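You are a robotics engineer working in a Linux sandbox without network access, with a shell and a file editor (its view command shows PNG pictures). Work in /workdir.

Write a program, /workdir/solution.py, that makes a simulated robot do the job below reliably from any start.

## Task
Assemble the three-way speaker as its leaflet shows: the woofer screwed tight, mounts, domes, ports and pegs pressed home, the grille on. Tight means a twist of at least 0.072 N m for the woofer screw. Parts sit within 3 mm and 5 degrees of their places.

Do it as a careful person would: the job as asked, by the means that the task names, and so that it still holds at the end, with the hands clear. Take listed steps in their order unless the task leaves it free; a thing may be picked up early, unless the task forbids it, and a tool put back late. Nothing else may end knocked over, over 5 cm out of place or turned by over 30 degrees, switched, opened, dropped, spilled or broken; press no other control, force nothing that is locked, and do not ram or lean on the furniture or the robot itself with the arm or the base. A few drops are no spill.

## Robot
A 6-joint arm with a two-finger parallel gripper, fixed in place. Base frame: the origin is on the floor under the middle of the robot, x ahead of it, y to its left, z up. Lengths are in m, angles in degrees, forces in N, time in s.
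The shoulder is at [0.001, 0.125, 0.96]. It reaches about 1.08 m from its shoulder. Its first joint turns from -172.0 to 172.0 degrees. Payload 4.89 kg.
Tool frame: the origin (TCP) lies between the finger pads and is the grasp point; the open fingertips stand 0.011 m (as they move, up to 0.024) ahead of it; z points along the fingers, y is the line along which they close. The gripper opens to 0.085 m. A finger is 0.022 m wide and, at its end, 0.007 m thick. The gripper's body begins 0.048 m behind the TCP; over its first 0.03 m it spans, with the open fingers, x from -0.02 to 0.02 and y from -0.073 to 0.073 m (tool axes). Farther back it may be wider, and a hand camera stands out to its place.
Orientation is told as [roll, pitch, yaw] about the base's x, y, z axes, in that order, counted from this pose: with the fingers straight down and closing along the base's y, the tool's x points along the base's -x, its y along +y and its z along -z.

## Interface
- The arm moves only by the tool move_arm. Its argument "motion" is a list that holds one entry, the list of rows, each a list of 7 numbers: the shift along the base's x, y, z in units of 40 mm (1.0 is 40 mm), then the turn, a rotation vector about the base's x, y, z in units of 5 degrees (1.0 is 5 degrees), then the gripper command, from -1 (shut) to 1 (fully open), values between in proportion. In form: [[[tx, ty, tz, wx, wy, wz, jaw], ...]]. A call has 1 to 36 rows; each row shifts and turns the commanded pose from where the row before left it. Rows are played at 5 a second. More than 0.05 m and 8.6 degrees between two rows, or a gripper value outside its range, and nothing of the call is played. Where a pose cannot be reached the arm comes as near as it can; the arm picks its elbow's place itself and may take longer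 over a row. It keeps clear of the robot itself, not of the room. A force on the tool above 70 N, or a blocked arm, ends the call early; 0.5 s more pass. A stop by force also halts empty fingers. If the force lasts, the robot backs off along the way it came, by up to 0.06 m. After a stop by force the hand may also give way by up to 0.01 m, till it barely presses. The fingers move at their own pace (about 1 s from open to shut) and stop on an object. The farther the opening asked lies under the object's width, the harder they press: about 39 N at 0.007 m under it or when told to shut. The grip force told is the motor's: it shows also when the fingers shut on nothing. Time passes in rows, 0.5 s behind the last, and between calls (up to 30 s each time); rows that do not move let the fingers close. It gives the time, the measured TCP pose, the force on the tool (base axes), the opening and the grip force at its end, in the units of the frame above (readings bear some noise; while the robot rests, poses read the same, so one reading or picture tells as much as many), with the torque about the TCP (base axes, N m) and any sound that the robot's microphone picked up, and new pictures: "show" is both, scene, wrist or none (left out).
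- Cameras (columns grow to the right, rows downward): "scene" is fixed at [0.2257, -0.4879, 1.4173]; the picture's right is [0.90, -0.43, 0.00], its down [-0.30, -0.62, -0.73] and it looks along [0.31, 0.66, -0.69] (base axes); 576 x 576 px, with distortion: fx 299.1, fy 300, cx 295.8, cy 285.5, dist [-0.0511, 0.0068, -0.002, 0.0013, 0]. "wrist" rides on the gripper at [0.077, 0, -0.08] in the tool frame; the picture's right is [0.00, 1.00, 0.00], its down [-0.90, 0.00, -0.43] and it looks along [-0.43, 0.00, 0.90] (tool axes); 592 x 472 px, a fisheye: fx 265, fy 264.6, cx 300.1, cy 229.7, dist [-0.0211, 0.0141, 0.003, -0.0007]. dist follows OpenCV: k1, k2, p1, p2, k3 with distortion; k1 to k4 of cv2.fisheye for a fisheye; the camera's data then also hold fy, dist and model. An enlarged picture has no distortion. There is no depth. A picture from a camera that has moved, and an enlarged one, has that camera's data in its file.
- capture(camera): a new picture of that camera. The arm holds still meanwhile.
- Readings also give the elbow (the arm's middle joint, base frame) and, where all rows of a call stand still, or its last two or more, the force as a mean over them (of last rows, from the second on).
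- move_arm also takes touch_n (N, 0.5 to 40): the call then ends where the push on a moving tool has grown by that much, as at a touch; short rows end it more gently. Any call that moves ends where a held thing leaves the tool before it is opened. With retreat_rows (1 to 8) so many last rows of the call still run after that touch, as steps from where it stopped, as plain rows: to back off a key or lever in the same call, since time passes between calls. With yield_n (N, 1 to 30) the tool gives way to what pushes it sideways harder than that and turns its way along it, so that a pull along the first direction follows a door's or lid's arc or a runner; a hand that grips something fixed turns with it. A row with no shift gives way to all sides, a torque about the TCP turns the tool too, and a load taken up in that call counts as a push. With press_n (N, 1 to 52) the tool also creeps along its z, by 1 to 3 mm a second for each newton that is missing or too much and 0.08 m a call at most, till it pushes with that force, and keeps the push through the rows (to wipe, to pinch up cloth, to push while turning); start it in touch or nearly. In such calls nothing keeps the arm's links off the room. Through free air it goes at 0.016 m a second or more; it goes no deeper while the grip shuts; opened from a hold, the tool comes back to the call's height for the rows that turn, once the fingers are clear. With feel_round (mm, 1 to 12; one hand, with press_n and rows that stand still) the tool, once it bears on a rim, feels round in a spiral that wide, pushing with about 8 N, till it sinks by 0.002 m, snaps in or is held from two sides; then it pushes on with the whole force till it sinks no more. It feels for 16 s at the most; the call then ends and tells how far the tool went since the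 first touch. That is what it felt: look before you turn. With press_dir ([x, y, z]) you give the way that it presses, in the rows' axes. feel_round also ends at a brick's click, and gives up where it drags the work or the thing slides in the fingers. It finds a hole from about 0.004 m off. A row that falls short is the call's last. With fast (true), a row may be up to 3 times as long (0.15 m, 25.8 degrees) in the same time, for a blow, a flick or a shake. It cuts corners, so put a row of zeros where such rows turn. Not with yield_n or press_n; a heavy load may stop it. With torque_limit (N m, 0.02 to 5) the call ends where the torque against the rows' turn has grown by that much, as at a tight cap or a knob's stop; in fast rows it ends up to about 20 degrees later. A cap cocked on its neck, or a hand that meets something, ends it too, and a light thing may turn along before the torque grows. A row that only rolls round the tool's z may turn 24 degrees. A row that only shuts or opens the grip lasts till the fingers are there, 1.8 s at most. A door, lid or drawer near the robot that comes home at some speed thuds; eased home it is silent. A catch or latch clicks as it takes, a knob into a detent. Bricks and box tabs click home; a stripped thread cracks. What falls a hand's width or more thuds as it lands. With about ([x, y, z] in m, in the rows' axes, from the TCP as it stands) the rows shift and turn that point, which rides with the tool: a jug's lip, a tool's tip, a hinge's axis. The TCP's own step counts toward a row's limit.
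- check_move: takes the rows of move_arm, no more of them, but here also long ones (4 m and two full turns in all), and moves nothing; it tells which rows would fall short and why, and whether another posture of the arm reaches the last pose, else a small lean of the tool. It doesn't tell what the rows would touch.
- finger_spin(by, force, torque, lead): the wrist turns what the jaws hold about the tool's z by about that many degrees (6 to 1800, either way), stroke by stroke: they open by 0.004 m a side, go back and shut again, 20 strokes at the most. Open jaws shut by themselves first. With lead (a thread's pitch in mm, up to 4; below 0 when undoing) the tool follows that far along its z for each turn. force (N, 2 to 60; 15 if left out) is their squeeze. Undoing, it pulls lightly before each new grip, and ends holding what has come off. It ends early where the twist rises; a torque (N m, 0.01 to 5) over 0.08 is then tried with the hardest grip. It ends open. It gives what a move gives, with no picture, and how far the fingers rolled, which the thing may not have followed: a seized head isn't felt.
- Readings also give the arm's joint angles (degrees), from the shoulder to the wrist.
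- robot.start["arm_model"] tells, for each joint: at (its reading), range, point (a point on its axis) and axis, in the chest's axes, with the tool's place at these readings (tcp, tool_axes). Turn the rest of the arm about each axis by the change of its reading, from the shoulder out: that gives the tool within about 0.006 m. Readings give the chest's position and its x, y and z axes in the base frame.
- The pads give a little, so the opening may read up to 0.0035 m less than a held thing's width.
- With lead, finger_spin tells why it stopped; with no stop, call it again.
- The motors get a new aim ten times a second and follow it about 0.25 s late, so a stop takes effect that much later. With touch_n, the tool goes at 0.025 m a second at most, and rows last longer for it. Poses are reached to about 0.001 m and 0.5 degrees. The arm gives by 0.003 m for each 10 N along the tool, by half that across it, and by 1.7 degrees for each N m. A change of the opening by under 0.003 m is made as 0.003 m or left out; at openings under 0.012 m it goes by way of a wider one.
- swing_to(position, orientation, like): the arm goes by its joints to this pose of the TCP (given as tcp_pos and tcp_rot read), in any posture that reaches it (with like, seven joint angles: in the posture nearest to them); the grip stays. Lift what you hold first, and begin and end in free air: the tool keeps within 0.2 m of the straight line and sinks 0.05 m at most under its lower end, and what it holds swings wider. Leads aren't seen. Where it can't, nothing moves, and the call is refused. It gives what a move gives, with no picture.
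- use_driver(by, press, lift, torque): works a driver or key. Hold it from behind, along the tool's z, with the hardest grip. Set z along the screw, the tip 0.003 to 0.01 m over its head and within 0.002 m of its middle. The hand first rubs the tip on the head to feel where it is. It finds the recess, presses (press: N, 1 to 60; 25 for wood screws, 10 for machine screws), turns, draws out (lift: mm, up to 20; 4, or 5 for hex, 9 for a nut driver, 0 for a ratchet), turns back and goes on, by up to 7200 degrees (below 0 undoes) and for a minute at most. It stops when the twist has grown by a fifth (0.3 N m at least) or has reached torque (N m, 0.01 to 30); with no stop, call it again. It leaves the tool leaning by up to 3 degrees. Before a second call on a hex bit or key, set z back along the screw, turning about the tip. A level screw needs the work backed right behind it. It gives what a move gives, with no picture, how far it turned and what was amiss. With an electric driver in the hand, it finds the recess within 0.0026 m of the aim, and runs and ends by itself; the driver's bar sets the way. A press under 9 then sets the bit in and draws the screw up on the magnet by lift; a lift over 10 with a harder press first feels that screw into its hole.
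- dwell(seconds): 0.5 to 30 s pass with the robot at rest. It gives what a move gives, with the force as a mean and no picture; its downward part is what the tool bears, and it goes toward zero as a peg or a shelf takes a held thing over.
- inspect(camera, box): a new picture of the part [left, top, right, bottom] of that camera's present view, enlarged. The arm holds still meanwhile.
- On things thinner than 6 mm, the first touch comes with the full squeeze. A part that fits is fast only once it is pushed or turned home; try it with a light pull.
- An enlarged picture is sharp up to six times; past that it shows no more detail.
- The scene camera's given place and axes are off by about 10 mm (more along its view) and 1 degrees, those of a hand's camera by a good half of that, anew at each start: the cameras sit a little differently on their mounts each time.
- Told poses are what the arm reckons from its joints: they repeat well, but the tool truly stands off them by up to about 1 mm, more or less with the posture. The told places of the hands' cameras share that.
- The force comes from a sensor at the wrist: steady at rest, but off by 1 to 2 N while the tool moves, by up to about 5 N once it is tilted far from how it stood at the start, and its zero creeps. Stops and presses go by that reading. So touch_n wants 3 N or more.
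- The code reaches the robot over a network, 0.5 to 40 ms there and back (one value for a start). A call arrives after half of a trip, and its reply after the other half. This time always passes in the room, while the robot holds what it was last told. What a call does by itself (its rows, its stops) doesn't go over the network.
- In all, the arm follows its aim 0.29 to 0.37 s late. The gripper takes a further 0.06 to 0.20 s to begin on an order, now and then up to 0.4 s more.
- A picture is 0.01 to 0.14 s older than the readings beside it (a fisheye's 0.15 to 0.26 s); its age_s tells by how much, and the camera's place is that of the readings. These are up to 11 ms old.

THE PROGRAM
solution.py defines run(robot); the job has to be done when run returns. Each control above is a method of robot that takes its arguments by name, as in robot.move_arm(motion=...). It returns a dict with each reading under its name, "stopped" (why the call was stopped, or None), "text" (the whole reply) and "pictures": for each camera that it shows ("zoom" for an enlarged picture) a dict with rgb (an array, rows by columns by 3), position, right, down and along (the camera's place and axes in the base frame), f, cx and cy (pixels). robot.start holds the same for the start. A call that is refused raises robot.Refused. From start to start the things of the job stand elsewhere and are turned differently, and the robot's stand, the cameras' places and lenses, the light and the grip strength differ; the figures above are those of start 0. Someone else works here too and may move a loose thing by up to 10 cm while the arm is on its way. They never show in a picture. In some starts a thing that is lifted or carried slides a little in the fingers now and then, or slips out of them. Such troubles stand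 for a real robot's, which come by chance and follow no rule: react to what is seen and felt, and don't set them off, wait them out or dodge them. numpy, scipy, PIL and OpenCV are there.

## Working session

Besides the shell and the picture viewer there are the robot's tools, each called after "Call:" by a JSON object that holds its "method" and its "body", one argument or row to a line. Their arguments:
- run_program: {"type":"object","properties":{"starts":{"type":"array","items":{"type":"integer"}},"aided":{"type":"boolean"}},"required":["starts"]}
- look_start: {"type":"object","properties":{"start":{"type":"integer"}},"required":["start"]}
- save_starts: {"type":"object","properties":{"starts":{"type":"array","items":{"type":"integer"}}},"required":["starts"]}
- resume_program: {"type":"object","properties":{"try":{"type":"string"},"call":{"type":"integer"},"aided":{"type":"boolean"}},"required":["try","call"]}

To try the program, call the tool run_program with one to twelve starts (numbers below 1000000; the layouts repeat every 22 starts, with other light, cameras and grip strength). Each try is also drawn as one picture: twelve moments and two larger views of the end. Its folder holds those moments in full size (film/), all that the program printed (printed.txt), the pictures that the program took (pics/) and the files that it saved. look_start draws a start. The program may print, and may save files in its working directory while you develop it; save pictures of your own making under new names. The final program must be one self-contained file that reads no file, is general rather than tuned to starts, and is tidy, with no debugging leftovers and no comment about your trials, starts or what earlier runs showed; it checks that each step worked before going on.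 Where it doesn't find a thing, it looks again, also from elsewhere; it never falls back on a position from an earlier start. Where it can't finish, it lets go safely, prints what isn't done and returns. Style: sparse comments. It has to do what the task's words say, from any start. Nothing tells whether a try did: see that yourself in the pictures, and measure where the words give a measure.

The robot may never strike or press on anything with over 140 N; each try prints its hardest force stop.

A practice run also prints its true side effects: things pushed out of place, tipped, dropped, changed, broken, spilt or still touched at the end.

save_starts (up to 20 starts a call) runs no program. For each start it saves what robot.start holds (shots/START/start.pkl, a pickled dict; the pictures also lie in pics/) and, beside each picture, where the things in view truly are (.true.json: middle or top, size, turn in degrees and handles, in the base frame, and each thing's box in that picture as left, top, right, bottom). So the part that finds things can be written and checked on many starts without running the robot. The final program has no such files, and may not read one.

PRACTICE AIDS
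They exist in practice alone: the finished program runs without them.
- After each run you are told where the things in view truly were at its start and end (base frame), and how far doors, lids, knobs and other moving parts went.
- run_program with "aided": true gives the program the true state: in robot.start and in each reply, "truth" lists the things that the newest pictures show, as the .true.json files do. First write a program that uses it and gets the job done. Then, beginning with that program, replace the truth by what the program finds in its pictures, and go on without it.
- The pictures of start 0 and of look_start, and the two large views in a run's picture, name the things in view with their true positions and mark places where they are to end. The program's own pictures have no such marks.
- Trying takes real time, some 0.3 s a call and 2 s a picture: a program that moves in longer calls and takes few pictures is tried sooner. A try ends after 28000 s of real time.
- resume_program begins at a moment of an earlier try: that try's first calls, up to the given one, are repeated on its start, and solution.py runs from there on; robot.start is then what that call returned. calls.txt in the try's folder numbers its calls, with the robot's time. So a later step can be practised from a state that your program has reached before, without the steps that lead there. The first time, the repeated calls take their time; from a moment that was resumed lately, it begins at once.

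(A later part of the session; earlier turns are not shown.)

```bash
cd /workdir && cat src/e_arm.py src/f_bench.py
```

```text
# ---------------------------------------------------------------- the robot's own shape

CAMERA_MOUNT = pose(axes(vec(-0.4305, 0, 0.9026), vec(0, 1, 0)), vec(0.077, 0, -0.08))
PAD_WIDTH, PAD_THICKNESS = 0.022, 0.0075


def fingertip(opening):
    """How far the fingertips stand ahead of the TCP."""
    return np.interp(opening, [0, 0.012, 0.02, 0.04, 0.06, 0.085], [0.0241, 0.0244, 0.0242, 0.0225, 0.0189, 0.0111])


@cache
def hand_balls(opening):
    """Centres and radii, in the tool's frame, of balls that fill the fingers and the hand."""
    half, tip = opening * 500, fingertip(opening) * 1000
    pad = [(x, y, 0, 0) for x in (-11, -5.5, 0, 5.5, 11) for y in (0, 7.5)]
    pad += [(x, y, -z, 0) for x in (-11, 11) for y in (0, 7.5) for z in (5, 10, 16, 24)]
    pad += [(x, 3.75, -z, 3.75) for x in (-7.2, 0, 7.2) for z in (3.75, 9, 15, 22, 30)]
    joint = [(x, y, -z, 7.5) for x in (-7, 7) for y, z in ((9, 25), (14, 33), (19, 40), (25, 48))]
    finger = np.array(pad + joint) + (0, half, tip, 0)
    links = [np.linspace((x, half + 7, tip - 46, 9), (x, 13, -78, 9), 3) for x in (-12, 12)]
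    links.append(np.linspace((0, half + 24, tip - 54, 14), (0, max(54, 44 + half / 2.2), -82, 14), 3))
    side = np.vstack([finger, *links])
    palm = [(0, y, z, 23) for y in (-22, 0, 22) for z in (-68, -88)]
    body = [(0, 0, -z, 42) for z in (118, 145, 172, 200)] + [(79, 0, -96, 23), (52, 0, -106, 12), (-35, 0, -97, 25)]
    balls = np.vstack([side, side * (1, -1, 1, 1), palm, body]) / 1000
    return balls[:, :3], balls[:, 3]


def hide_hand(view, opening):
    tool = view.told @ inverse(CAMERA_MOUNT)
    points, radii = hand_balls(round(opening, 4))
    cube = np.array(list(product((-1, 1), repeat=3)))
    boxes = apply(tool, points)[:, None] + (0.85 * radii[:, None, None] + 0.0015) * cube @ tool[:3, :3].T
    in_pad = radii < 0.004
    for side in (1, -1):
        view.cover(view.clear, boxes[(radii == 0) & (points[:, 1] * side > 0)].reshape(-1, 3), 0)
        view.cover(view.clear, boxes[~in_pad & (radii < 0.015) & (points[:, 1] * side > 0)
                                     & (points[:, 2] > -0.1)].reshape(-1, 3), 0)
    view.cover(view.clear, apply(tool, cube * (0.022, 0.075, 0.03) + (0, 0, -0.076)), 0)


class Kinematics:
    LIMITS = np.array([[-168, 168], [-93, 110], [14, 158], [-62, 268], [15, 165], [-171, 171]]) * DEGREE
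    BALL_RADII = np.repeat([0.052, 0.05, 0.05, 0.052, 0.06], [2, 3, 3, 6, 1])

    def __init__(self, start):
        model = start["arm_model"]
        points, spindles = np.array(model["point"]), np.array(model["axis"])
        across = unit(spindles[1])
        self.base = points[0] + np.array(start["chest position"])
        self.upper = norm(np.cross(points[3] - points[1], across))
        self.fore = norm(np.cross(points[4] - points[3], across))
        self.offset = (points[5] - points[0]) @ across
        self.link = abs((points[6] - points[5]) @ spindles[5])
        self.hand = abs((np.array(model["tcp"]) - points[5]) @ spindles[6])

    def solve(self, T):
        """Joint angles for tool poses, and which of the poses can be reached."""
        x, z = T[..., :3, 0], T[..., :3, 2]
        wrist = T[..., :3, 3] - self.hand * z - self.base
        radius = np.maximum(norm(wrist[..., :2]), self.offset)
        q1 = wrap(azimuth(wrist) - np.arcsin(self.offset / radius))
        out, across = heading(q1), heading(q1 + math.pi / 2)
        link = unit(np.cross(z, across))
        a, h = dot(wrist - self.link * link, out), (wrist - self.link * link)[..., 2]
        bend = np.clip((a * a + h * h - self.upper ** 2 - self.fore ** 2) / (2 * self.upper * self.fore), -1, 1)
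        q3 = np.arccos(bend)
        q2 = np.arctan2(a, h) - np.arctan2(self.fore * np.sin(q3), self.upper + self.fore * bend)
        q4 = q2 + q3 + np.arctan2(link[..., 2], dot(link, out))
        q6 = np.arctan2(dot(np.cross(x, link), z), -dot(link, x))
        joints = np.stack([q1, q2, q3, q4, angle_between(z, across), q6], -1)
        within = (joints > self.LIMITS[:, 0]) & (joints < self.LIMITS[:, 1])
        return joints, within.all(-1) & (radius > 0.3)

    def chain(self, joints):
        q1, q2, q3, q4, q5, q6 = np.moveaxis(joints[..., None], -2, 0)
        out, across = heading(q1[..., 0]), heading(q1[..., 0] + math.pi / 2)
        upper, fore, link = (out * np.sin(a) + UP * np.cos(a) for a in (q2, q2 + q3, q2 + q3 - q4 + math.pi / 2))
        z = np.cross(across, link) * np.sin(q5) + across * np.cos(q5)
        elbow = self.base + self.upper * upper
        inner = elbow + self.fore * fore
        middle = inner + self.offset * across
        outer = middle + self.link * link
        x = -link * np.cos(q6) - np.cross(z, link) * np.sin(q6)
        return pose(axes(z, x), outer + self.hand * z), (elbow, inner, middle, outer), (across, link, z)

    def forward(self, joints):
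        return self.chain(joints)[0]

    def path(self, stops):
        """Tool poses, one for each row, that lead through these poses by the joints; None if one is out of reach."""
        joints, ok = self.solve(np.array(stops))
        if not ok[1:-1].all():
            return None
        path = []
        for a, b in zip(joints, joints[1:]):
            fine = self.forward(np.linspace(a, b, 25))
            shift, angle = gap(fine[:-1], fine[1:])
            effort = np.r_[0, np.cumsum(np.maximum(shift / 0.046, angle / (8 * DEGREE)))]
            if effort[-1] > 0.01:
                marks = np.linspace(0, effort[-1], math.ceil(effort[-1]) + 1)
                shares = np.interp(marks, effort, np.linspace(0, 1, 25))
                path += list(self.forward(a + np.r_[shares[1:], 1][:, None] * (b - a)))
        return np.array(path + [stops[-1]])

    def balls(self, joints):
        """Centres of balls that fill the wrist and the forearm."""
        _, (elbow, inner, middle, outer), (across, link, z) = self.chain(joints)
        centres = [outer - 0.015 * z, outer + 0.03 * z, middle - 0.015 * link, middle + 0.02 * link,
                   middle + 0.055 * link, inner - 0.015 * across, inner + 0.03 * across, inner + 0.08 * across]
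        return np.stack(centres + [inner + (elbow - inner) * k / 7 for k in range(1, 8)], -2)


# ---------------------------------------------------------------- what is on the bench

def grid(xs, ys, zs):
    return np.stack(np.meshgrid(xs, ys, zs, indexing="ij"), -1)


@cache
def templates(kind, rest):
    """The cell size, the height of the outline, and (yaw, kernel) of a kind seen from above."""
    shape, T = kind.shape, kind.rests[rest]
    lying = abs(T[2, 2]) < 0.7
    cell, margin = np.clip(shape.radius / 12, 0.001, 0.004), max(0.003, 0.1 * min(shape.width, 0.1))
    span = np.arange(-int((shape.radius + margin) / cell), int((shape.radius + margin) / cell) + 1) * cell
    skin, middle = apply(T, shape.skin), apply(T, shape.middle)
    spread = norm(skin[:, :2] - middle[:2])
    height = middle[2] if lying else skin[spread > 0.85 * spread.max(), 2].max()
    period, steps = (2 * math.pi, 20) if lying else (2 * math.pi / max(shape.symmetry, 1), 1)
    if shape.symmetry:
        steps = int(period * shape.radius / 0.018) + 1
    levels = np.linspace(0, 2 * middle[2], 13) if isinstance(shape, Lathe) else [height - 0.001]
    points, kernels = grid(span, span, levels), []
    for yaw in np.arange(steps) * period / steps:
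        distance = shape.distance(apply(inverse(spun(yaw) @ shifted(T, -level(middle))), points)).min(-1)
        inside, around = distance <= 0.0002, (distance > cell / 2) & (distance < margin + cell / 2)
        kernels.append((yaw, (inside / inside.sum() - around / around.sum()).astype(np.float32)))
    return cell, height, kernels


def landing(eye, points, height):
    """Where the lines of sight through these points meet a level plane."""
    return eye + (points - eye) * ((eye[2] - height) / np.maximum(eye[2] - points[..., 2:], 1e-6))


def sightings(kind, rest, view, support, overhang=None):
    """(pose, score) of the places where a picture looks like this kind resting on the support."""
    cell, height, kernels = templates(kind, rest)
    below = view.eye[2] - support(view.eye[None])[0]
    middle = view.eye + view.camera[:3, 2] * below / max(-view.camera[2, 2], 0.4)
    extent = min(400 * view.pixel_size(middle), 0.8)
    span = np.linspace(-extent, extent, 40)
    coarse = grid(middle[0] + span, middle[1] + span, middle[2:]).reshape(-1, 3)
    coarse = coarse[view.sees(coarse)]
    if not len(coarse):
        return []
    low, high = coarse.min(0) - kind.shape.radius, coarse.max(0) + kind.shape.radius
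    spots = grid(np.arange(low[0], high[0], cell), np.arange(low[1], high[1], cell), [0.0])[:, :, 0]
    spots[..., 2] = support(spots)
    image = view.shows(kind.colour, spots + UP * height)
    if image.sum() < 0.3 * (kernels[0][1] > 0).sum():
        return []
    floor = image * overhang(view, spots + UP * height) if overhang else 0 * image
    scores = np.array([cv2.filter2D(image - floor, -1, kernel, borderType=cv2.BORDER_CONSTANT)
                       + (0.55 * cv2.filter2D(floor, -1, np.maximum(kernel, 0)) if floor.any() else 0)
                       for _, kernel in kernels])
    best, which = scores.max(0), scores.argmax(0)
    peaks = np.argwhere((best > 0.3) & (best >= ndimage.maximum_filter(best, len(kernels[0][1]) // 3 | 1)))
    T = shifted(kind.rests[rest], -level(apply(kind.rests[rest], kind.shape.middle)))
    return [(spun(kernels[which[i, j]][0], spots[i, j]) @ T, best[i, j]) for i, j in peaks]


def find_cabinet(views):
    """The cabinet's pose, at whatever height the bench is."""
    found = []
    for view, height in product(views, np.arange(0.6, 0.9, 0.03)):
        seen = sightings(CABINET, 0, view, lambda spots: np.full(spots.shape[:-1], height))
        found += [(T, score, view) for T, score in seen]
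    fits = []
    for T, _, view in sorted(found, key=second, reverse=True)[:8]:
        for half_turn in (0, math.pi):
            fits.append(fit(CABINET.shape, T @ spun(half_turn), [view], on_plane(0.01, 0.05, 0.02)))
    T, quality = max(fits, key=second, default=(None, 0))
    return T if quality > 0.65 else None


def share_of(material, points, views):
    return float(np.median([view.shows(material, points).sum() / max(view.sees(points).sum(), 1) for view in views]))


def match_colour(thing, views, twists):
    """The pose near the thing's own at which the most of it has its colour in all the pictures."""
    arms, random = thing.skin[::len(thing.skin) // 80 + 1] - thing.centre, np.random.default_rng(0)
    states = np.zeros((1, len(twists)))
    for scatter in (1, 0.5, 0.25, 0.12):
        states = np.repeat(states, 600 // len(states), 0)
        states = states + scatter * random.normal(size=states.shape)
        moves = states @ twists
        points = apply(pose(turn(moves[:, 3:]), thing.centre + moves[:, :3]), arms)
        score = sum(np.where(view.sees(points), view.shows(thing.kind.colour, points), 0.7).mean(1) for view in views)
        states = states[np.argsort(0.004 * dot(states, states) - score)[:15]]
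    return twisted(thing.T, states[0] @ twists, thing.centre)


class Bench:
    """The bench top, the things on it that are recognised, and the space that the others may fill."""
    CELL, SPAN, TALLEST = 0.006, 0.78, 0.33

    def __init__(self, cabinet, base, views):
        self.cabinet, self.things, self.base, self.top = cabinet, [cabinet], base, cabinet.T[2, 3]
        span = np.arange(-0.9, 0.9, 0.01)
        spots = grid(cabinet.T[0, 3] + span, cabinet.T[1, 3] + span, [self.top])[:, :, 0]
        votes = sum(view.shows("mat", spots) for view in views)
        labels, _ = ndimage.label(ndimage.binary_opening(votes > 1.5, np.ones((3, 3))))
        mat = spots[labels == np.bincount(labels[labels > 0]).argmax()]
        corners = cv2.boxPoints(cv2.minAreaRect(mat[:, :2].astype(np.float32)))
        along = max(corners[1] - corners[0], corners[2] - corners[1], key=norm)
        back = unit(vec(-along[1], along[0], 0))
        back *= np.sign(back @ (cabinet.centre - base))
        front, rear = np.percentile((mat - cabinet.T[:3, 3]) @ back, [0.1, 99.9])
        self.frame = pose(axes(UP, np.cross(back, UP)), cabinet.T[:3, 3] + back * front)
        self.depth = rear - front
        self.origin = vec(-self.SPAN, -0.06, 0)
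        self.voxels = grid(*(np.arange(low, high, self.CELL) for low, high in
                             zip(self.origin, (self.SPAN, self.depth + 0.03, self.TALLEST + 0.06))))
        self.filled = self.field = None
        self.refuted = []

    def move_cabinet(self, T):
        change = T @ inverse(self.cabinet.T)
        for thing in self.things:
            if thing.seat is not None or thing is self.cabinet:
                thing.T = change @ thing.T

    def holds(self, points, margin=0.0):
        local = apply(inverse(self.frame), points)
        return (local[..., 1] > margin) & (local[..., 1] < self.depth - margin) & (np.abs(local[..., 0]) < self.SPAN)

    def overhang(self, view, points):
        """Which of the points are seen against the floor."""
        return apply(inverse(self.frame), landing(view.eye, points, self.top))[..., 1] < 0.003

    def spots(self, pitch, margin=0.0):
        """A grid over the bench top."""
        local = grid(np.arange(-self.SPAN, self.SPAN, pitch), np.arange(margin, self.depth - margin, pitch), [0.0])
        return apply(self.frame, local.reshape(-1, 3))

    def tiles(self):
        """The middles of patches that together cover the bench round the cabinet, in an order to visit them."""
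        spots = self.spots(0.01)
        spots = spots[(norm(spots - self.cabinet.centre) < 0.6) & (norm(level(spots - self.base)) < 1.08)]
        tiles, _ = kmeans2(spots, len(spots) // 500 + 1, 30, minit="++", seed=1)
        bearings = wrap(azimuth(tiles - self.base) - azimuth(self.cabinet.centre - self.base))
        return list(tiles[np.argsort(np.where(norm(level(tiles - self.base)) > 0.8, bearings, 9 - bearings))])

    def seated(self, kind):
        return [thing for thing in self.things if thing.kind is kind and thing.seat is not None]

    def loose(self, kind):
        return [thing for thing in self.things if thing.kind is kind and thing.seat is None]

    def board_under(self, points, skip=None):
        """The height of the bench, or of the board, under these points."""
        heights = np.full(points.shape[:-1], self.top)
        for thing in self.things:
            if isinstance(thing.kind.shape, Board) and thing is not skip:
                x, y, _ = np.moveaxis(np.abs(apply(inverse(thing.T), points)), -1, 0)
                over = (x < thing.kind.shape.half[0]) & (y < thing.kind.shape.half[1])
                heights[over] = np.maximum(heights[over], thing.T[2, 3] + thing.kind.shape.height)
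        return heights

    def carve(self, views):
        """Keeps as clutter the space through which no picture shows the mat or a recognised thing."""
        points = apply(self.frame, self.voxels.reshape(-1, 3))
        left = np.flatnonzero(self.voxels[..., 2].ravel() < self.TALLEST)
        balance = np.zeros(len(points), np.int8)
        for view in views:
            known = np.zeros(view.clear.shape, np.float32)
            for thing in sorted(self.things, key=lambda thing: thing.centre[2]):
                if view.sees(thing.skin).any():
                    view.cover(known, thing.skin, float(thing.skin[:, 2].max()))
            mat = cv2.erode((view.colour("mat") > 127).astype(np.uint8), np.ones((2, 2), np.uint8))
            layers = np.dstack([view.clear, mat, cv2.dilate(known, np.ones((5, 5), np.uint8))]).astype(np.float32)
            here = points[left]
            clear, mat, known = lookup(layers, np.round(view.project(here))).T
            behind = landing(view.eye, here, self.top)
            seen = (clear > 0) & (here[:, 2] < view.eye[2])
            told = seen & (apply(inverse(self.frame), behind)[:, 1] > 0.015)
            balance[left] += np.where(known > 0, -1 * (here[:, 2] > known), 1).astype(np.int8) * told
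            left = left[~(seen & (mat > 0) & self.holds(behind, -0.02))]
        filled = np.zeros(self.voxels.shape[:3], bool)
        filled.flat[left] = balance[left] >= 2
        footprint = ndimage.binary_opening(filled[..., 1:3].all(-1), np.ones((2, 2)))
        labels, _ = ndimage.label(filled & ndimage.binary_dilation(footprint)[..., None])
        self.filled = (labels > 0) & np.isin(labels, labels[footprint, 1])
        self.filled |= self.voxels[..., 1] > self.depth
        self.measure_clutter()

    def unclutter(self, things):
        """Drops the small heaps of clutter that have turned out to be these things."""
        labels, _ = ndimage.label(self.filled)
        spots = apply(self.frame, self.voxels[self.filled])
        away = np.min([norm(level(spots - thing.centre)) - thing.kind.shape.radius for thing in things], 0)
        self.filled &= np.isin(labels, labels[self.filled][away > 0.03])
        self.measure_clutter()

    def measure_clutter(self):
        self.field = ((ndimage.distance_transform_edt(~self.filled) - 0.5) * self.CELL).astype(np.float32)

    def clearance(self, points, radii, skip=(), cap=0.02):
        """For each row of balls, the least gap to the clutter and the things; the bench top is left out."""
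        index = (apply(inverse(self.frame), points).reshape(-1, 3) - self.origin) / self.CELL
        gaps = ndimage.map_coordinates(self.field, index.T, order=1, mode="nearest")
        radii = np.broadcast_to(radii, points.shape[:-1]).ravel()
        gaps = np.minimum(gaps + np.maximum(-index[:, 1], 0) * self.CELL - radii, cap)
        flat = points.reshape(-1, 3)
        low = np.flatnonzero(flat[:, 2] - radii < self.top + 0.14)
        spots, reach = flat[low].astype(np.float32), (radii[low] + cap).astype(np.float32)
        for thing in self.things:
            if thing not in skip:
                offsets = spots - thing.centre.astype(np.float32)
                near = low[np.einsum("ij,ij->i", offsets, offsets) < (reach + thing.kind.shape.radius) ** 2]
                gaps[near] = np.minimum(gaps[near], thing.distance(flat[near]) - radii[near])
        return gaps.reshape(points.shape[:-1]).min(-1)

    def best_views(self, thing, views, count=3):
        others = [other for other in self.things if other is not thing]
        probes = thing.skin[::max(len(thing.kind.shape.skin) // 24, 1)]
        ranked = []
        for view in views:
            shown = view.sees(probes)
            for other in others if shown.any() else ():
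                shown &= other.unhidden(probes + UP * 0.002, view.eye)
            if shown.mean() > 0.4:
                ranked.append((view.pixel_size(thing.centre) / shown.mean() ** 2, len(ranked), view))
        return [view for cost, _, view in sorted(ranked)[:count] if cost < 3 * min(ranked)[0]]

    def neighbours(self, thing, margin=0.0):
        return [other for other in self.things if other is not thing
                and norm(other.centre - thing.centre) < other.kind.shape.radius + thing.kind.shape.radius + margin]

    def perched(self, thing):
        return thing.lying and self.board_under(thing.skin, thing).max() > self.top + 0.005

    def refit(self, thing, views, slide, spin, afresh=False):
        """Fits a resting thing to the pictures; gives its pose and the share of its outline that was found."""
        shape, starts = thing.kind.shape, [thing.T]
        twists = on_plane(slide, spin if thing.lying or shape.symmetry else 1e-6, 1e-6)
        wider = on_plane(0.15 * shape.radius, 0.15, 1e-6)
        ray, across = unit(views[0].eye - thing.centre), unit(np.cross(UP, thing.T[:3, 2]))
        if self.perched(thing):
            twists = np.vstack([twists, freedoms([ray * 0.0015], [across * 0.08])])
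            wider = np.vstack([wider, freedoms([ray * 0.008], [across * 0.25])])
        if afresh and thing.lying:
            starts.append(match_colour(thing, views, wider))
            starts += [swivelled(T, turn(math.pi * unit(UP - T[:3, 2] * T[2, 2])), apply(T, shape.middle)) for T in starts]
        T, quality = max((fit(shape, T, views, twists, self.neighbours(thing, 0.06)) for T in starts), key=second)
        sunk = max(self.top - apply(T, shape.skin)[:, 2].min(), 0)
        return shifted(T, ray * sunk / max(ray[2], 0.5)), quality

    def footing(self, thing, views):
        """How much of what surrounds a thing is the mat or a board."""
        around = thing.centre + 1.15 * thing.kind.shape.radius * heading(np.arange(0, 6.28, 0.2))
        on_board = np.mean(self.board_under(around, thing) > self.top + 0.005)
        return max(share_of("mat", around, views), on_board * self.perched(thing))

    def overlaps(self, thing):
        return any((other.distance(thing.skin) < -0.002).mean() > 0.12 or norm(other.centre - thing.centre) < 0.006
                   for other in self.neighbours(thing))

    def missing(self, kind):
        return kind.count - sum(thing.kind is kind for thing in self.things)

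    def matches(self, kind, rest, views):
        """(thing, score) for the likeliest places of a kind in the pictures."""
        small, radius = kind.shape.width < 0.03, kind.shape.radius
        seen = [(T, score, view) for view in views if (view.fisheye is None) == small
                for T, score in sightings(kind, rest, view, self.board_under, self.overhang)]
        least_quality, least_footing = (0.18, 0.55) if kind is SCREW else (0.42, 0.1)
        tried, budget = [centre for other, centre in self.refuted if other is kind], 2 * self.missing(kind) + 5
        for T, score, view in sorted(seen, key=second, reverse=True):
            thing = Thing(kind, T)
            if (any(norm(thing.centre - centre) < 0.7 * radius for centre in tried) or not self.holds(thing.centre, -0.01)
                    or self.footing(thing, [view]) < least_footing or self.overlaps(thing)):
                continue
            thing.views = [view] + [other for other in self.best_views(thing, views) if other is not view][:2]
            slide, spin = 0.0008 + 0.03 * radius, min(0.1, 0.005 / radius)
            thing.T, quality = self.refit(thing, thing.views, slide, spin)
            if thing.lying and quality > 0.12 and share_of(kind.colour, thing.skin, thing.views) > 0.2:
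                thing.T, quality = self.refit(thing, thing.views, slide, spin, afresh=True)
            footing, remote = self.footing(thing, thing.views), max(norm(thing.centre - self.cabinet.centre) - 0.5, 0)
            likeness = share_of(kind.colour, thing.skin, thing.views)
            DEBUG.detail(kind.name, thing.centre, round(score, 2), round(quality, 2), round(footing, 2), round(likeness, 2))
            if quality > least_quality and footing > least_footing and likeness > 0.3:
                yield thing, score + quality - (1 - footing) * (kind is SCREW) - 2 * remote
            tried.append(thing.centre)
            budget -= 1
            if not budget:
                return

    def detect(self, kinds, views, rest=0):
        """Adds the best matches of these kinds to the things, as far as any are missing."""
        found = [entry for kind in kinds if self.missing(kind) and rest < len(kind.rests)
                 for entry in self.matches(kind, rest, views)]
        for thing, _ in sorted(found, key=second, reverse=True):
            if self.missing(thing.kind) and not self.overlaps(thing):
                self.things.append(thing)
```

```bash
cd /workdir && cat src/g_plan.py src/h_drive.py
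```

```text
# ---------------------------------------------------------------- planning

HOVER = 0.06
STEEPEST = 68 * DEGREE
SPINS = np.arange(24) * 15 * DEGREE
# Spots on the pads, in mm from their side and from their tip, and the cost of so small a bite.
BITES = {11: 0, 7: 0.08, 4.5: 0.25, 3.7: 0.4, 3: 0.55, 2.4: 0.9}
USUAL_SPOTS = [(11, bite) for bite in (11, 7, 4.5, 3.7, 3)] + [(bite, bite) for bite in (7, 4.5, 3)]
ALL_SPOTS = list(product((11, 7, 4.5, 3, 2.4), (7, 4.5, 3.7, 3, 2.4)))


@dataclass(eq=False)
class Grasp:
    G: np.ndarray               # the tool's pose in the thing's frame
    width: float
    opening: float
    cost: float


def pad_on(point, rotation, opening, across=0.0, depth=0.0):
    """The tool pose that has a spot of the pads, counted from the middle of their tips, at this point."""
    return pose(rotation, point - rotation @ vec(across, 0, fingertip(opening) - depth))


def tilted(angle):
    """The hand leaning by this angle; its camera is on the lower side where the angle is positive."""
    return turn(vec(0, -angle, 0)) @ FINGERS_DOWN


def lowest_point(tool, opening):
    points, radii = hand_balls(opening)
    return (apply(tool, points)[..., 2] - radii).min(-1)


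def way_out(tools):
    """The steepest way up that lies in the plane of the pads."""
    closing = tools[..., :3, 1]
    return unit(UP - closing * closing[..., 2:])


def symmetries(shape):
    return spun(np.arange(shape.symmetry) * 2 * math.pi / shape.symmetry if shape.symmetry else SPINS)


@cache
def grasps(kind, awkward=False):
    """Grasps that suit the fitting of a part, or awkward ones that will do to fetch it out of a corner."""
    shape, turned = kind.shape, isinstance(kind.shape, Lathe)
    tilts = np.arange(-21, 22) * 7.5 * DEGREE if turned else np.arange(-7, 8) * 6 * DEGREE
    twirls = SPINS[:6] if shape.symmetry == 4 else [0.0]
    grips = [*kind.grips, *kind.spare_grips] if awkward else kind.grips
    holds = [(UP * height, width, turn(UP * twirl) @ tilted(tilt), 0.3 * (tilt < -0.2))
             for (height, width), tilt, twirl in product(grips, tilts, twirls)]
    if awkward and turned and shape.height > shape.width:
        lying = kind.rests[0][:3, :3]
        length = round(float(np.ptp([shape.profile @ (side * lying[0, 0], lying[0, 2]) for side in (1, -1)])) / 1000, 4)
        holds += [(shape.middle, length, lying.T @ turn(UP * side * math.pi / 2) @ tilted(tilt), 0.4)
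                  for side, tilt in product((1, -1), tilts[14:-14])]
    spots = {(side * (11 - edge), depth, BITES[edge] + BITES[depth])
             for (edge, depth), side in product(ALL_SPOTS if awkward else USUAL_SPOTS, (1, -1))}
    found = []
    for (point, width, rotation, cost), (slack, slack_cost) in product(holds, ((0.011, 0), (0.005, 0.7))):
        opening = round(width + slack, 4)
        Gs = np.array([pad_on(point, rotation, width, across / 1000, depth / 1000) for across, depth, _ in spots])
        shut, spread = ((shape.distance(apply(Gs, points)) - radii).min(1)
                        for points, radii in map(hand_balls, (width, opening)))
        found += [Grasp(G, width, opening, cost + slack_cost + spot[2])
                  for G, spot, free in zip(Gs, spots, (spread > 0.0012) & (shut > -0.0008)) if free]
    return found


class Planner:
    def __init__(self, kinematics, bench):
        self.kinematics, self.bench = kinematics, bench

    def gaps(self, tools, joints, opening, skip=(), load=None, cap=0.01):
        """For each tool pose, how near the hand, its load and the wrist come to anything but the bench top."""
        points, radii = hand_balls(opening)
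        if load is not None:
            points, radii = np.vstack([points, load]), np.r_[radii, np.zeros(len(load))]
        points = np.concatenate([apply(tools, points), self.kinematics.balls(joints)], 1)
        radii = np.r_[radii, self.kinematics.BALL_RADII]
        return self.bench.clearance(points, radii, skip, cap), (points[..., 2] - radii).min(1) - self.bench.top

    def prices(self, tools, openings, skip=(), touching=False, rise=HOVER):
        """The cost of working at each tool pose with the fingers at these openings; infinite where it can't be."""
        shape, tools = tools.shape[:-2], tools.reshape(-1, 4, 4)
        costs = np.full(len(tools), np.inf)
        lean = angle_between(tools[:, :3, 2], -UP)
        joints, ok = self.kinematics.solve(tools)
        ok &= (lean < STEEPEST) & self.kinematics.solve(shifted(tools, rise * way_out(tools)))[1]
        floor = -0.0003 if touching else 0.001
        ok[ok] = lowest_point(tools[ok], min(openings)) > self.bench.top + floor
        costs[ok] = (0.5 * (lean / (45 * DEGREE)) ** 2 + 0.6 * ramp(joints[:, 2], 35 * DEGREE, 14 * DEGREE)
                     + 2 * np.abs(tools[:, 2, 1]))[ok]
        for opening in sorted(openings, reverse=True):
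            for part in np.array_split(np.flatnonzero(ok), ok.sum() // 1500 + 1) if ok.any() else ():
                around, above = self.gaps(tools[part], joints[part], opening, skip, cap=0.006)
                ok[part] = (around > 0.0004) & (above > floor)
                costs[part] += 0.6 * ramp(around, 0.006, 0.0004) + 0.2 * ramp(above, 0.003, 0.001) * (not touching)
        return np.where(ok, costs, np.inf).reshape(shape)

    def table(self, options, poses, thing, rise=HOVER):
        """Prices for each of these grasps with the thing at each of these poses."""
        costs = np.full((len(options), len(poses)), np.inf)
        for openings in {(grasp.width, grasp.opening) for grasp in options}:
            rows = [k for k, grasp in enumerate(options) if (grasp.width, grasp.opening) == openings]
            tools = poses @ np.array([options[k].G for k in rows])[:, None]
            costs[rows] = self.prices(tools, openings, [thing], thing.kind is SCREW, rise)
        return costs

    def effort(self, A, tools):
        travel = np.abs(self.kinematics.solve(tools)[0] - self.kinematics.solve(A)[0])
        return 0.08 * travel.max(-1) + 0.02 * travel.sum(-1)

    def picks(self, thing, here, awkward=False):
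        """(grasp, cost, the thing's pose as the grasp has it) for every way of taking a thing, cheapest first."""
        options, T = grasps(thing.kind, awkward), thing.T
        if thing.lying:
            T = pose(axes(T[:3, 2], -UP), T[:3, 3])
        poses = T @ symmetries(thing.kind.shape)
        costs = self.table(options, poses, thing) + self.effort(here, poses @ np.array([g.G for g in options])[:, None])
        found = [(grasp, row.min() + grasp.cost, poses[row.argmin()]) for grasp, row in zip(options, costs)]
        return sorted((entry for entry in found if np.isfinite(entry[1])), key=second)

    def seatings(self, kind, seat):
        """The poses in which a part may be let go over its seat, and the cost of each."""
        poses = [self.bench.cabinet.T @ pose(position=seat + UP * rise) @ symmetries(kind.shape) for rise in kind.release]
        return np.concatenate(poses), np.repeat(0.8 * np.arange(len(poses)), len(poses[0]))

    def transfer(self, thing, picks, targets, target_costs):
        """The cheapest (pick, cost, target) that takes a thing to one of the target poses, or None."""
        best = None
        for first in range(0, len(picks), 40):
            batch = picks[first:first + 40]
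            if best and batch[0][1] > best[1]:
                break
            costs = self.table([pick[0] for pick in batch], targets, thing, thing.kind.travel + 0.02) + target_costs
            for (grasp, cost, start), row in zip(batch, costs):
                if np.isfinite(row.min()):
                    row = row + cost + self.effort(start @ grasp.G, targets @ grasp.G)
                    if not best or row.min() < best[1]:
                        best = (grasp, cost, start), row.min(), targets[row.argmin()]
        return best

    def parking(self, thing, count=6):
        """Free places on the bench, within easy reach and not far from the thing."""
        bench, radius = self.bench, thing.kind.shape.radius
        spots = bench.spots(0.02, radius + 0.02)
        room = bench.clearance(spots[:, None] + UP * 0.012, radius, [thing], cap=0.08)
        costs = (-25 * room + 2 * norm(spots - thing.centre) + 3 * norm(spots - bench.cabinet.centre)
                 + 4 * np.abs(norm(level(spots - bench.base)) - 0.66))
        costs[(room < 0.012) | (norm(level(spots - thing.centre)) < 0.03)] = np.inf
        while count and np.isfinite(costs.min()):
            spot, count = spots[costs.argmin()], count - 1
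            costs[norm(spots - spot) < 0.07] = np.inf
            yield spot

    def restings(self, kind, spot):
        """Poses in which a part can be put down at a spot, its top toward the robot first."""
        toward = azimuth(self.bench.base - spot)
        for rest in kind.rests[:1 if kind.rests[0][2, 2] < 0.7 else 2]:
            rest = shifted(rest, -level(apply(rest, kind.shape.middle)))
            for yaw in (0, 45, -45, 90, -90) if kind.shape.symmetry or rest[2, 2] < 0.7 else (0,):
                yield spun(toward + yaw * DEGREE, spot + UP * 0.0005) @ rest

    def direct(self, thing, seat, here):
        return self.transfer(thing, self.picks(thing, here), *self.seatings(thing.kind, seat))

    def relay(self, thing, picks, seat=None):
        """A transfer to a free place; with a seat, its cost includes that of going on from there to the seat."""
        plans, before = [], thing.T
        for spot in self.parking(thing) if picks else ():
            for T in self.restings(thing.kind, spot):
                poses = T @ symmetries(thing.kind.shape)
                plan = self.transfer(thing, picks[:40], poses, np.zeros(len(poses)))
                if plan and seat is None:
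                    return plan
                if plan:
                    thing.T = T
                    onward, thing.T = self.direct(thing, seat, plan[2] @ plan[0][0].G), before
                    plans += [(plan[0], 0.5 * plan[1] + onward[1], plan[2])] if onward else []
            if len(plans) > 3:
                break
        return min(plans, key=second, default=None)

    def course(self, thing, seat, here, patience):
        """The next transfer for a thing and whether it leads to the seat; a relay has to save more than `patience`."""
        plan = self.direct(thing, seat, here)
        if plan and plan[1] < 2.5 + patience:
            return plan, True
        picks = self.picks(thing, here)
        if not picks or picks[0][1] > 1.5:
            picks = self.picks(thing, here, awkward=True)
        relay = self.relay(thing, picks, seat)
        return (plan, True) if plan and (not relay or plan[1] < relay[1] + patience) else (relay, False)

    def viewpoint(self, target, distance, here, opening, skip=(), load=None, unlike=None):
        """A tool pose from which the camera has a clear view of the target."""
        rays = np.array([UP * math.cos(tilt) + heading(bearing) * math.sin(tilt)
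                         for tilt, bearing in product(vec(8, 22, 36, 50) * DEGREE, SPINS[::2])])
        sight = target + rays[:, None] * np.linspace(0.03, distance, 14)[:, None]
        costs = 1.5 * angle_between(rays, UP) + 3 * (self.bench.clearance(sight, 0.004, skip) < 0)
        if unlike is not None:
            costs += 2.5 * ramp(angle_between(rays, unlike - target), 35 * DEGREE, 15 * DEGREE)
        cameras = pose(axes(-rays[:, None], heading(SPINS[::2])), (target + rays * distance)[:, None])
        tools = (cameras @ inverse(CAMERA_MOUNT)).reshape(-1, 4, 4)
        joints, ok = self.kinematics.solve(tools)
        ok &= np.minimum(*self.gaps(tools, joints, opening, skip, load, cap=0.03)) > 0.02
        costs = np.where(ok, np.repeat(costs, cameras.shape[1]) + 2 * self.effort(here, tools), np.inf)
        if not ok.any():
            raise Trouble("no place to look from")
        return tools[costs.argmin()]

    def route(self, A, B, opening, skip=(), load=None, upright=None):
        """The tool's poses, row by row, on a free way from A to B; `upright` is a tool axis to keep near plumb."""
        def raised(T, height, pull):
            return shifted(T, UP * max(height - T[2, 3], 0) + pull * unit(level(self.bench.base - T[:3, 3])))

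        def least_gaps(tools):
            return np.minimum(*self.gaps(tools, self.kinematics.solve(tools)[0], opening, skip, load, cap=0.035))

        heights = self.bench.top + vec(0.1, 0.14, 0.18, 0.23, 0.29, 0.36, 0.44)
        ways = [[A, B]] + [[A, raised(A, h, 0), raised(B, h, 0), B] for h in heights]
        ways += [[A, raised(A, min(h, A[2, 3] + 0.04), 0), raised(A, h, pull), raised(B, h, pull),
                  raised(B, min(h, B[2, 3] + 0.04), 0), B] for pull, h in product((0.06, 0.14, 0.25), heights)]
        ends, judged = least_gaps(np.array([A, B])), []
        for way in ways:
            path = self.kinematics.path(way)
            if path is None:
                continue
            gaps = least_gaps(path)
            away = [norm(path[:, :3, 3] - T[:3, 3]) + 0.1 * gap(path, T)[1] for T in (A, B)]
            near_ends = np.minimum(*(end - 0.3 * abs(end) - 0.001 + 0.2 * run for end, run in zip(ends, away)))
            margin = np.where(gaps >= near_ends, 0.03, gaps).min()
            if upright is not None and angle_between(path[:, :3, :3] @ upright, UP).max() > 25 * DEGREE:
                margin = min(margin, 0.006)
            if margin > 0.022:
                return path
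            judged.append((path, margin))
        path, margin = max(judged, key=second, default=(None, 0))
        if margin < 0.004:
            raise Trouble("no free way")
        return path

    def bearing(self, frames, opening, here, skip=()):
        """The tool pose in which the fingertips bear on the origin of one of these level frames."""
        G = np.array([pad_on(np.zeros(3), tilted(tilt), opening, np.sign(tilt) * PAD_WIDTH / 2)
                      for tilt in vec(0, 12, -12, 22, -22, 32, -32, 42, -42) * DEGREE])
        tools = (frames @ G[:, None]).reshape(-1, 4, 4)
        costs = (self.prices(shifted(tools, UP * 0.003), [opening], skip, rise=0.035) + self.effort(here, tools)
                 + 3 * angle_between(tools[:, :3, 2], -UP))
        if not np.isfinite(costs.min()):
            raise Trouble("the fingertips cannot be brought to bear")
        return tools[costs.argmin()]

    def stroke(self, screw, foot, opening):
        """The tool pose from which a screw can be turned the farthest clockwise, and by how much."""
        yaws, options = -np.arange(48) * 7.5 * DEGREE, []
        for tilt in vec(0, 8, -8, 14, -14, 19, -19, 23, -23) * DEGREE:
            G = pose(tilted(tilt))
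            tools = spun(yaws, foot + UP * (0.0006 - lowest_point(G, opening))) @ G
            free = np.isfinite(self.prices(shifted(tools, UP * 0.002), [opening], [screw], rise=0.025))
            runs = [np.argmin(np.r_[np.roll(free, -first), False]) for first in range(len(free))]
            sweep = (max(runs) - 1) * 7.5 * DEGREE
            options.append(((tools[np.argmax(runs)], sweep), min(sweep, 2.0) - 2.5 * abs(tilt) - 9 * (sweep < 0.5)))
        (tool, sweep), _ = max(options, key=second)
        if sweep < 0.5:
            raise Trouble("the screw cannot be reached to turn it")
        return tool, sweep


# ---------------------------------------------------------------- driving the arm

def straight(A, B, step=0.045):
    shift, angle = gap(A, B)
    count = max(math.ceil(max(shift / step, angle / (8 * DEGREE))), 1)
    return list(between(A, B, np.arange(1, count + 1) / count))


class Arm:
    def __init__(self, robot):
        self.robot, self.kinematics = robot, Kinematics(robot.start)
        self.lens, self.opening = Lens(mat_tint([robot.start["pictures"]["wrist"]])), MAX_OPENING
        self.biases = [np.zeros(3)]
        self.read(robot.start)
        self.fisheye = self.view(robot.start["pictures"]["wrist"])

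    def read(self, reply):
        self.reply, self.width = reply, round(float(np.clip(reply["grip_width"], 0, MAX_OPENING)), 4)
        rotation = Rotation.from_euler("xyz", reply["tcp_rot"], degrees=True).as_matrix() @ FINGERS_DOWN
        self.T = pose(rotation, reply["tcp_pos"] + np.median(self.biases[-25:], 0))

    def view(self, picture):
        view = View(picture, self.lens)
        hide_hand(view, self.width)
        self.T = view.told @ inverse(CAMERA_MOUNT)
        self.biases.append(self.T[:3, 3] - self.reply["tcp_pos"])
        DEBUG.keep(picture, self)
        return view

    def wide(self):
        return self.view(self.robot.capture(camera="wrist")["pictures"]["wrist"])

    def zoom(self, point, radius):
        self.fisheye.told = self.T @ CAMERA_MOUNT
        rim = self.fisheye.project(point + radius * heading(np.arange(4) * math.pi / 2) @ self.fisheye.told[:3, :3].T)
        size = vec(*self.fisheye.clear.shape[::-1]) - 1
        low = np.clip(rim.min(0), 0, size - 40)
        box = np.r_[low, np.clip(rim.max(0), low + 40, size)]
        return self.view(self.robot.inspect(camera="wrist", box=box.round().astype(int).tolist())["pictures"]["zoom"])

    def move(self, poses, origin=None, openings=None, **guards):
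        """Plays a row for each pose, from the measured pose unless told otherwise; gives the reason for a stop."""
        chain = np.array([self.T if origin is None else origin, *poses])
        turns = rotvec_of(chain[1:, :3, :3] @ np.swapaxes(chain[:-1, :3, :3], 1, 2))
        jaws = 2 * np.array(openings or [self.opening] * len(poses)) / MAX_OPENING - 1
        rows = np.column_stack([np.diff(chain[:, :3, 3], axis=0) / 0.04, turns / (5 * DEGREE), jaws.clip(-1, 1)])
        for first in range(0, len(rows), 36):
            self.read(self.robot.move_arm(motion=[rows[first:first + 36].round(5).tolist()], **guards))
            DEBUG.move(self, chain, guards)
            if self.reply["stopped"]:
                break
        return self.reply["stopped"]

    def glide(self, poses):
        """Moves through free air and comes to rest."""
        stop = self.move([*poses, poses[-1]])
        if stop or gap(self.T, poses[-1])[0] > 0.006:
            raise Trouble(stop or "the arm fell short")

    def shift(self, offset):
        self.glide(straight(self.T, shifted(self.T, offset)))

    def lower(self, B, force, way=UP, gently=0.006):
        """Lines up with B and comes down to it along `way`; gives the distance left where it meets something."""
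        height = max((self.T[:3, 3] - B[:3, 3]) @ way, 0.001)
        above, near = (shifted(B, way * rise) for rise in (height, min(height, gently)))
        poses = straight(self.T, above) + straight(above, near, 0.02) + straight(near, B, 0.0015)
        stop = self.move([*poses, B], touch_n=force)
        return max((self.T[:3, 3] - B[:3, 3]) @ way, 1e-6) if stop else 0.0

    def push(self, force):
        """Presses straight down; tells whether something snapped home."""
        self.move([self.T] * 7, press_n=force, press_dir=[0, 0, -1])
        return "snap" in str(self.reply.get("heard"))

    def grip(self, opening):
        if abs(opening - self.opening) > 0.001:
            self.opening = opening
            self.move([self.T])
```

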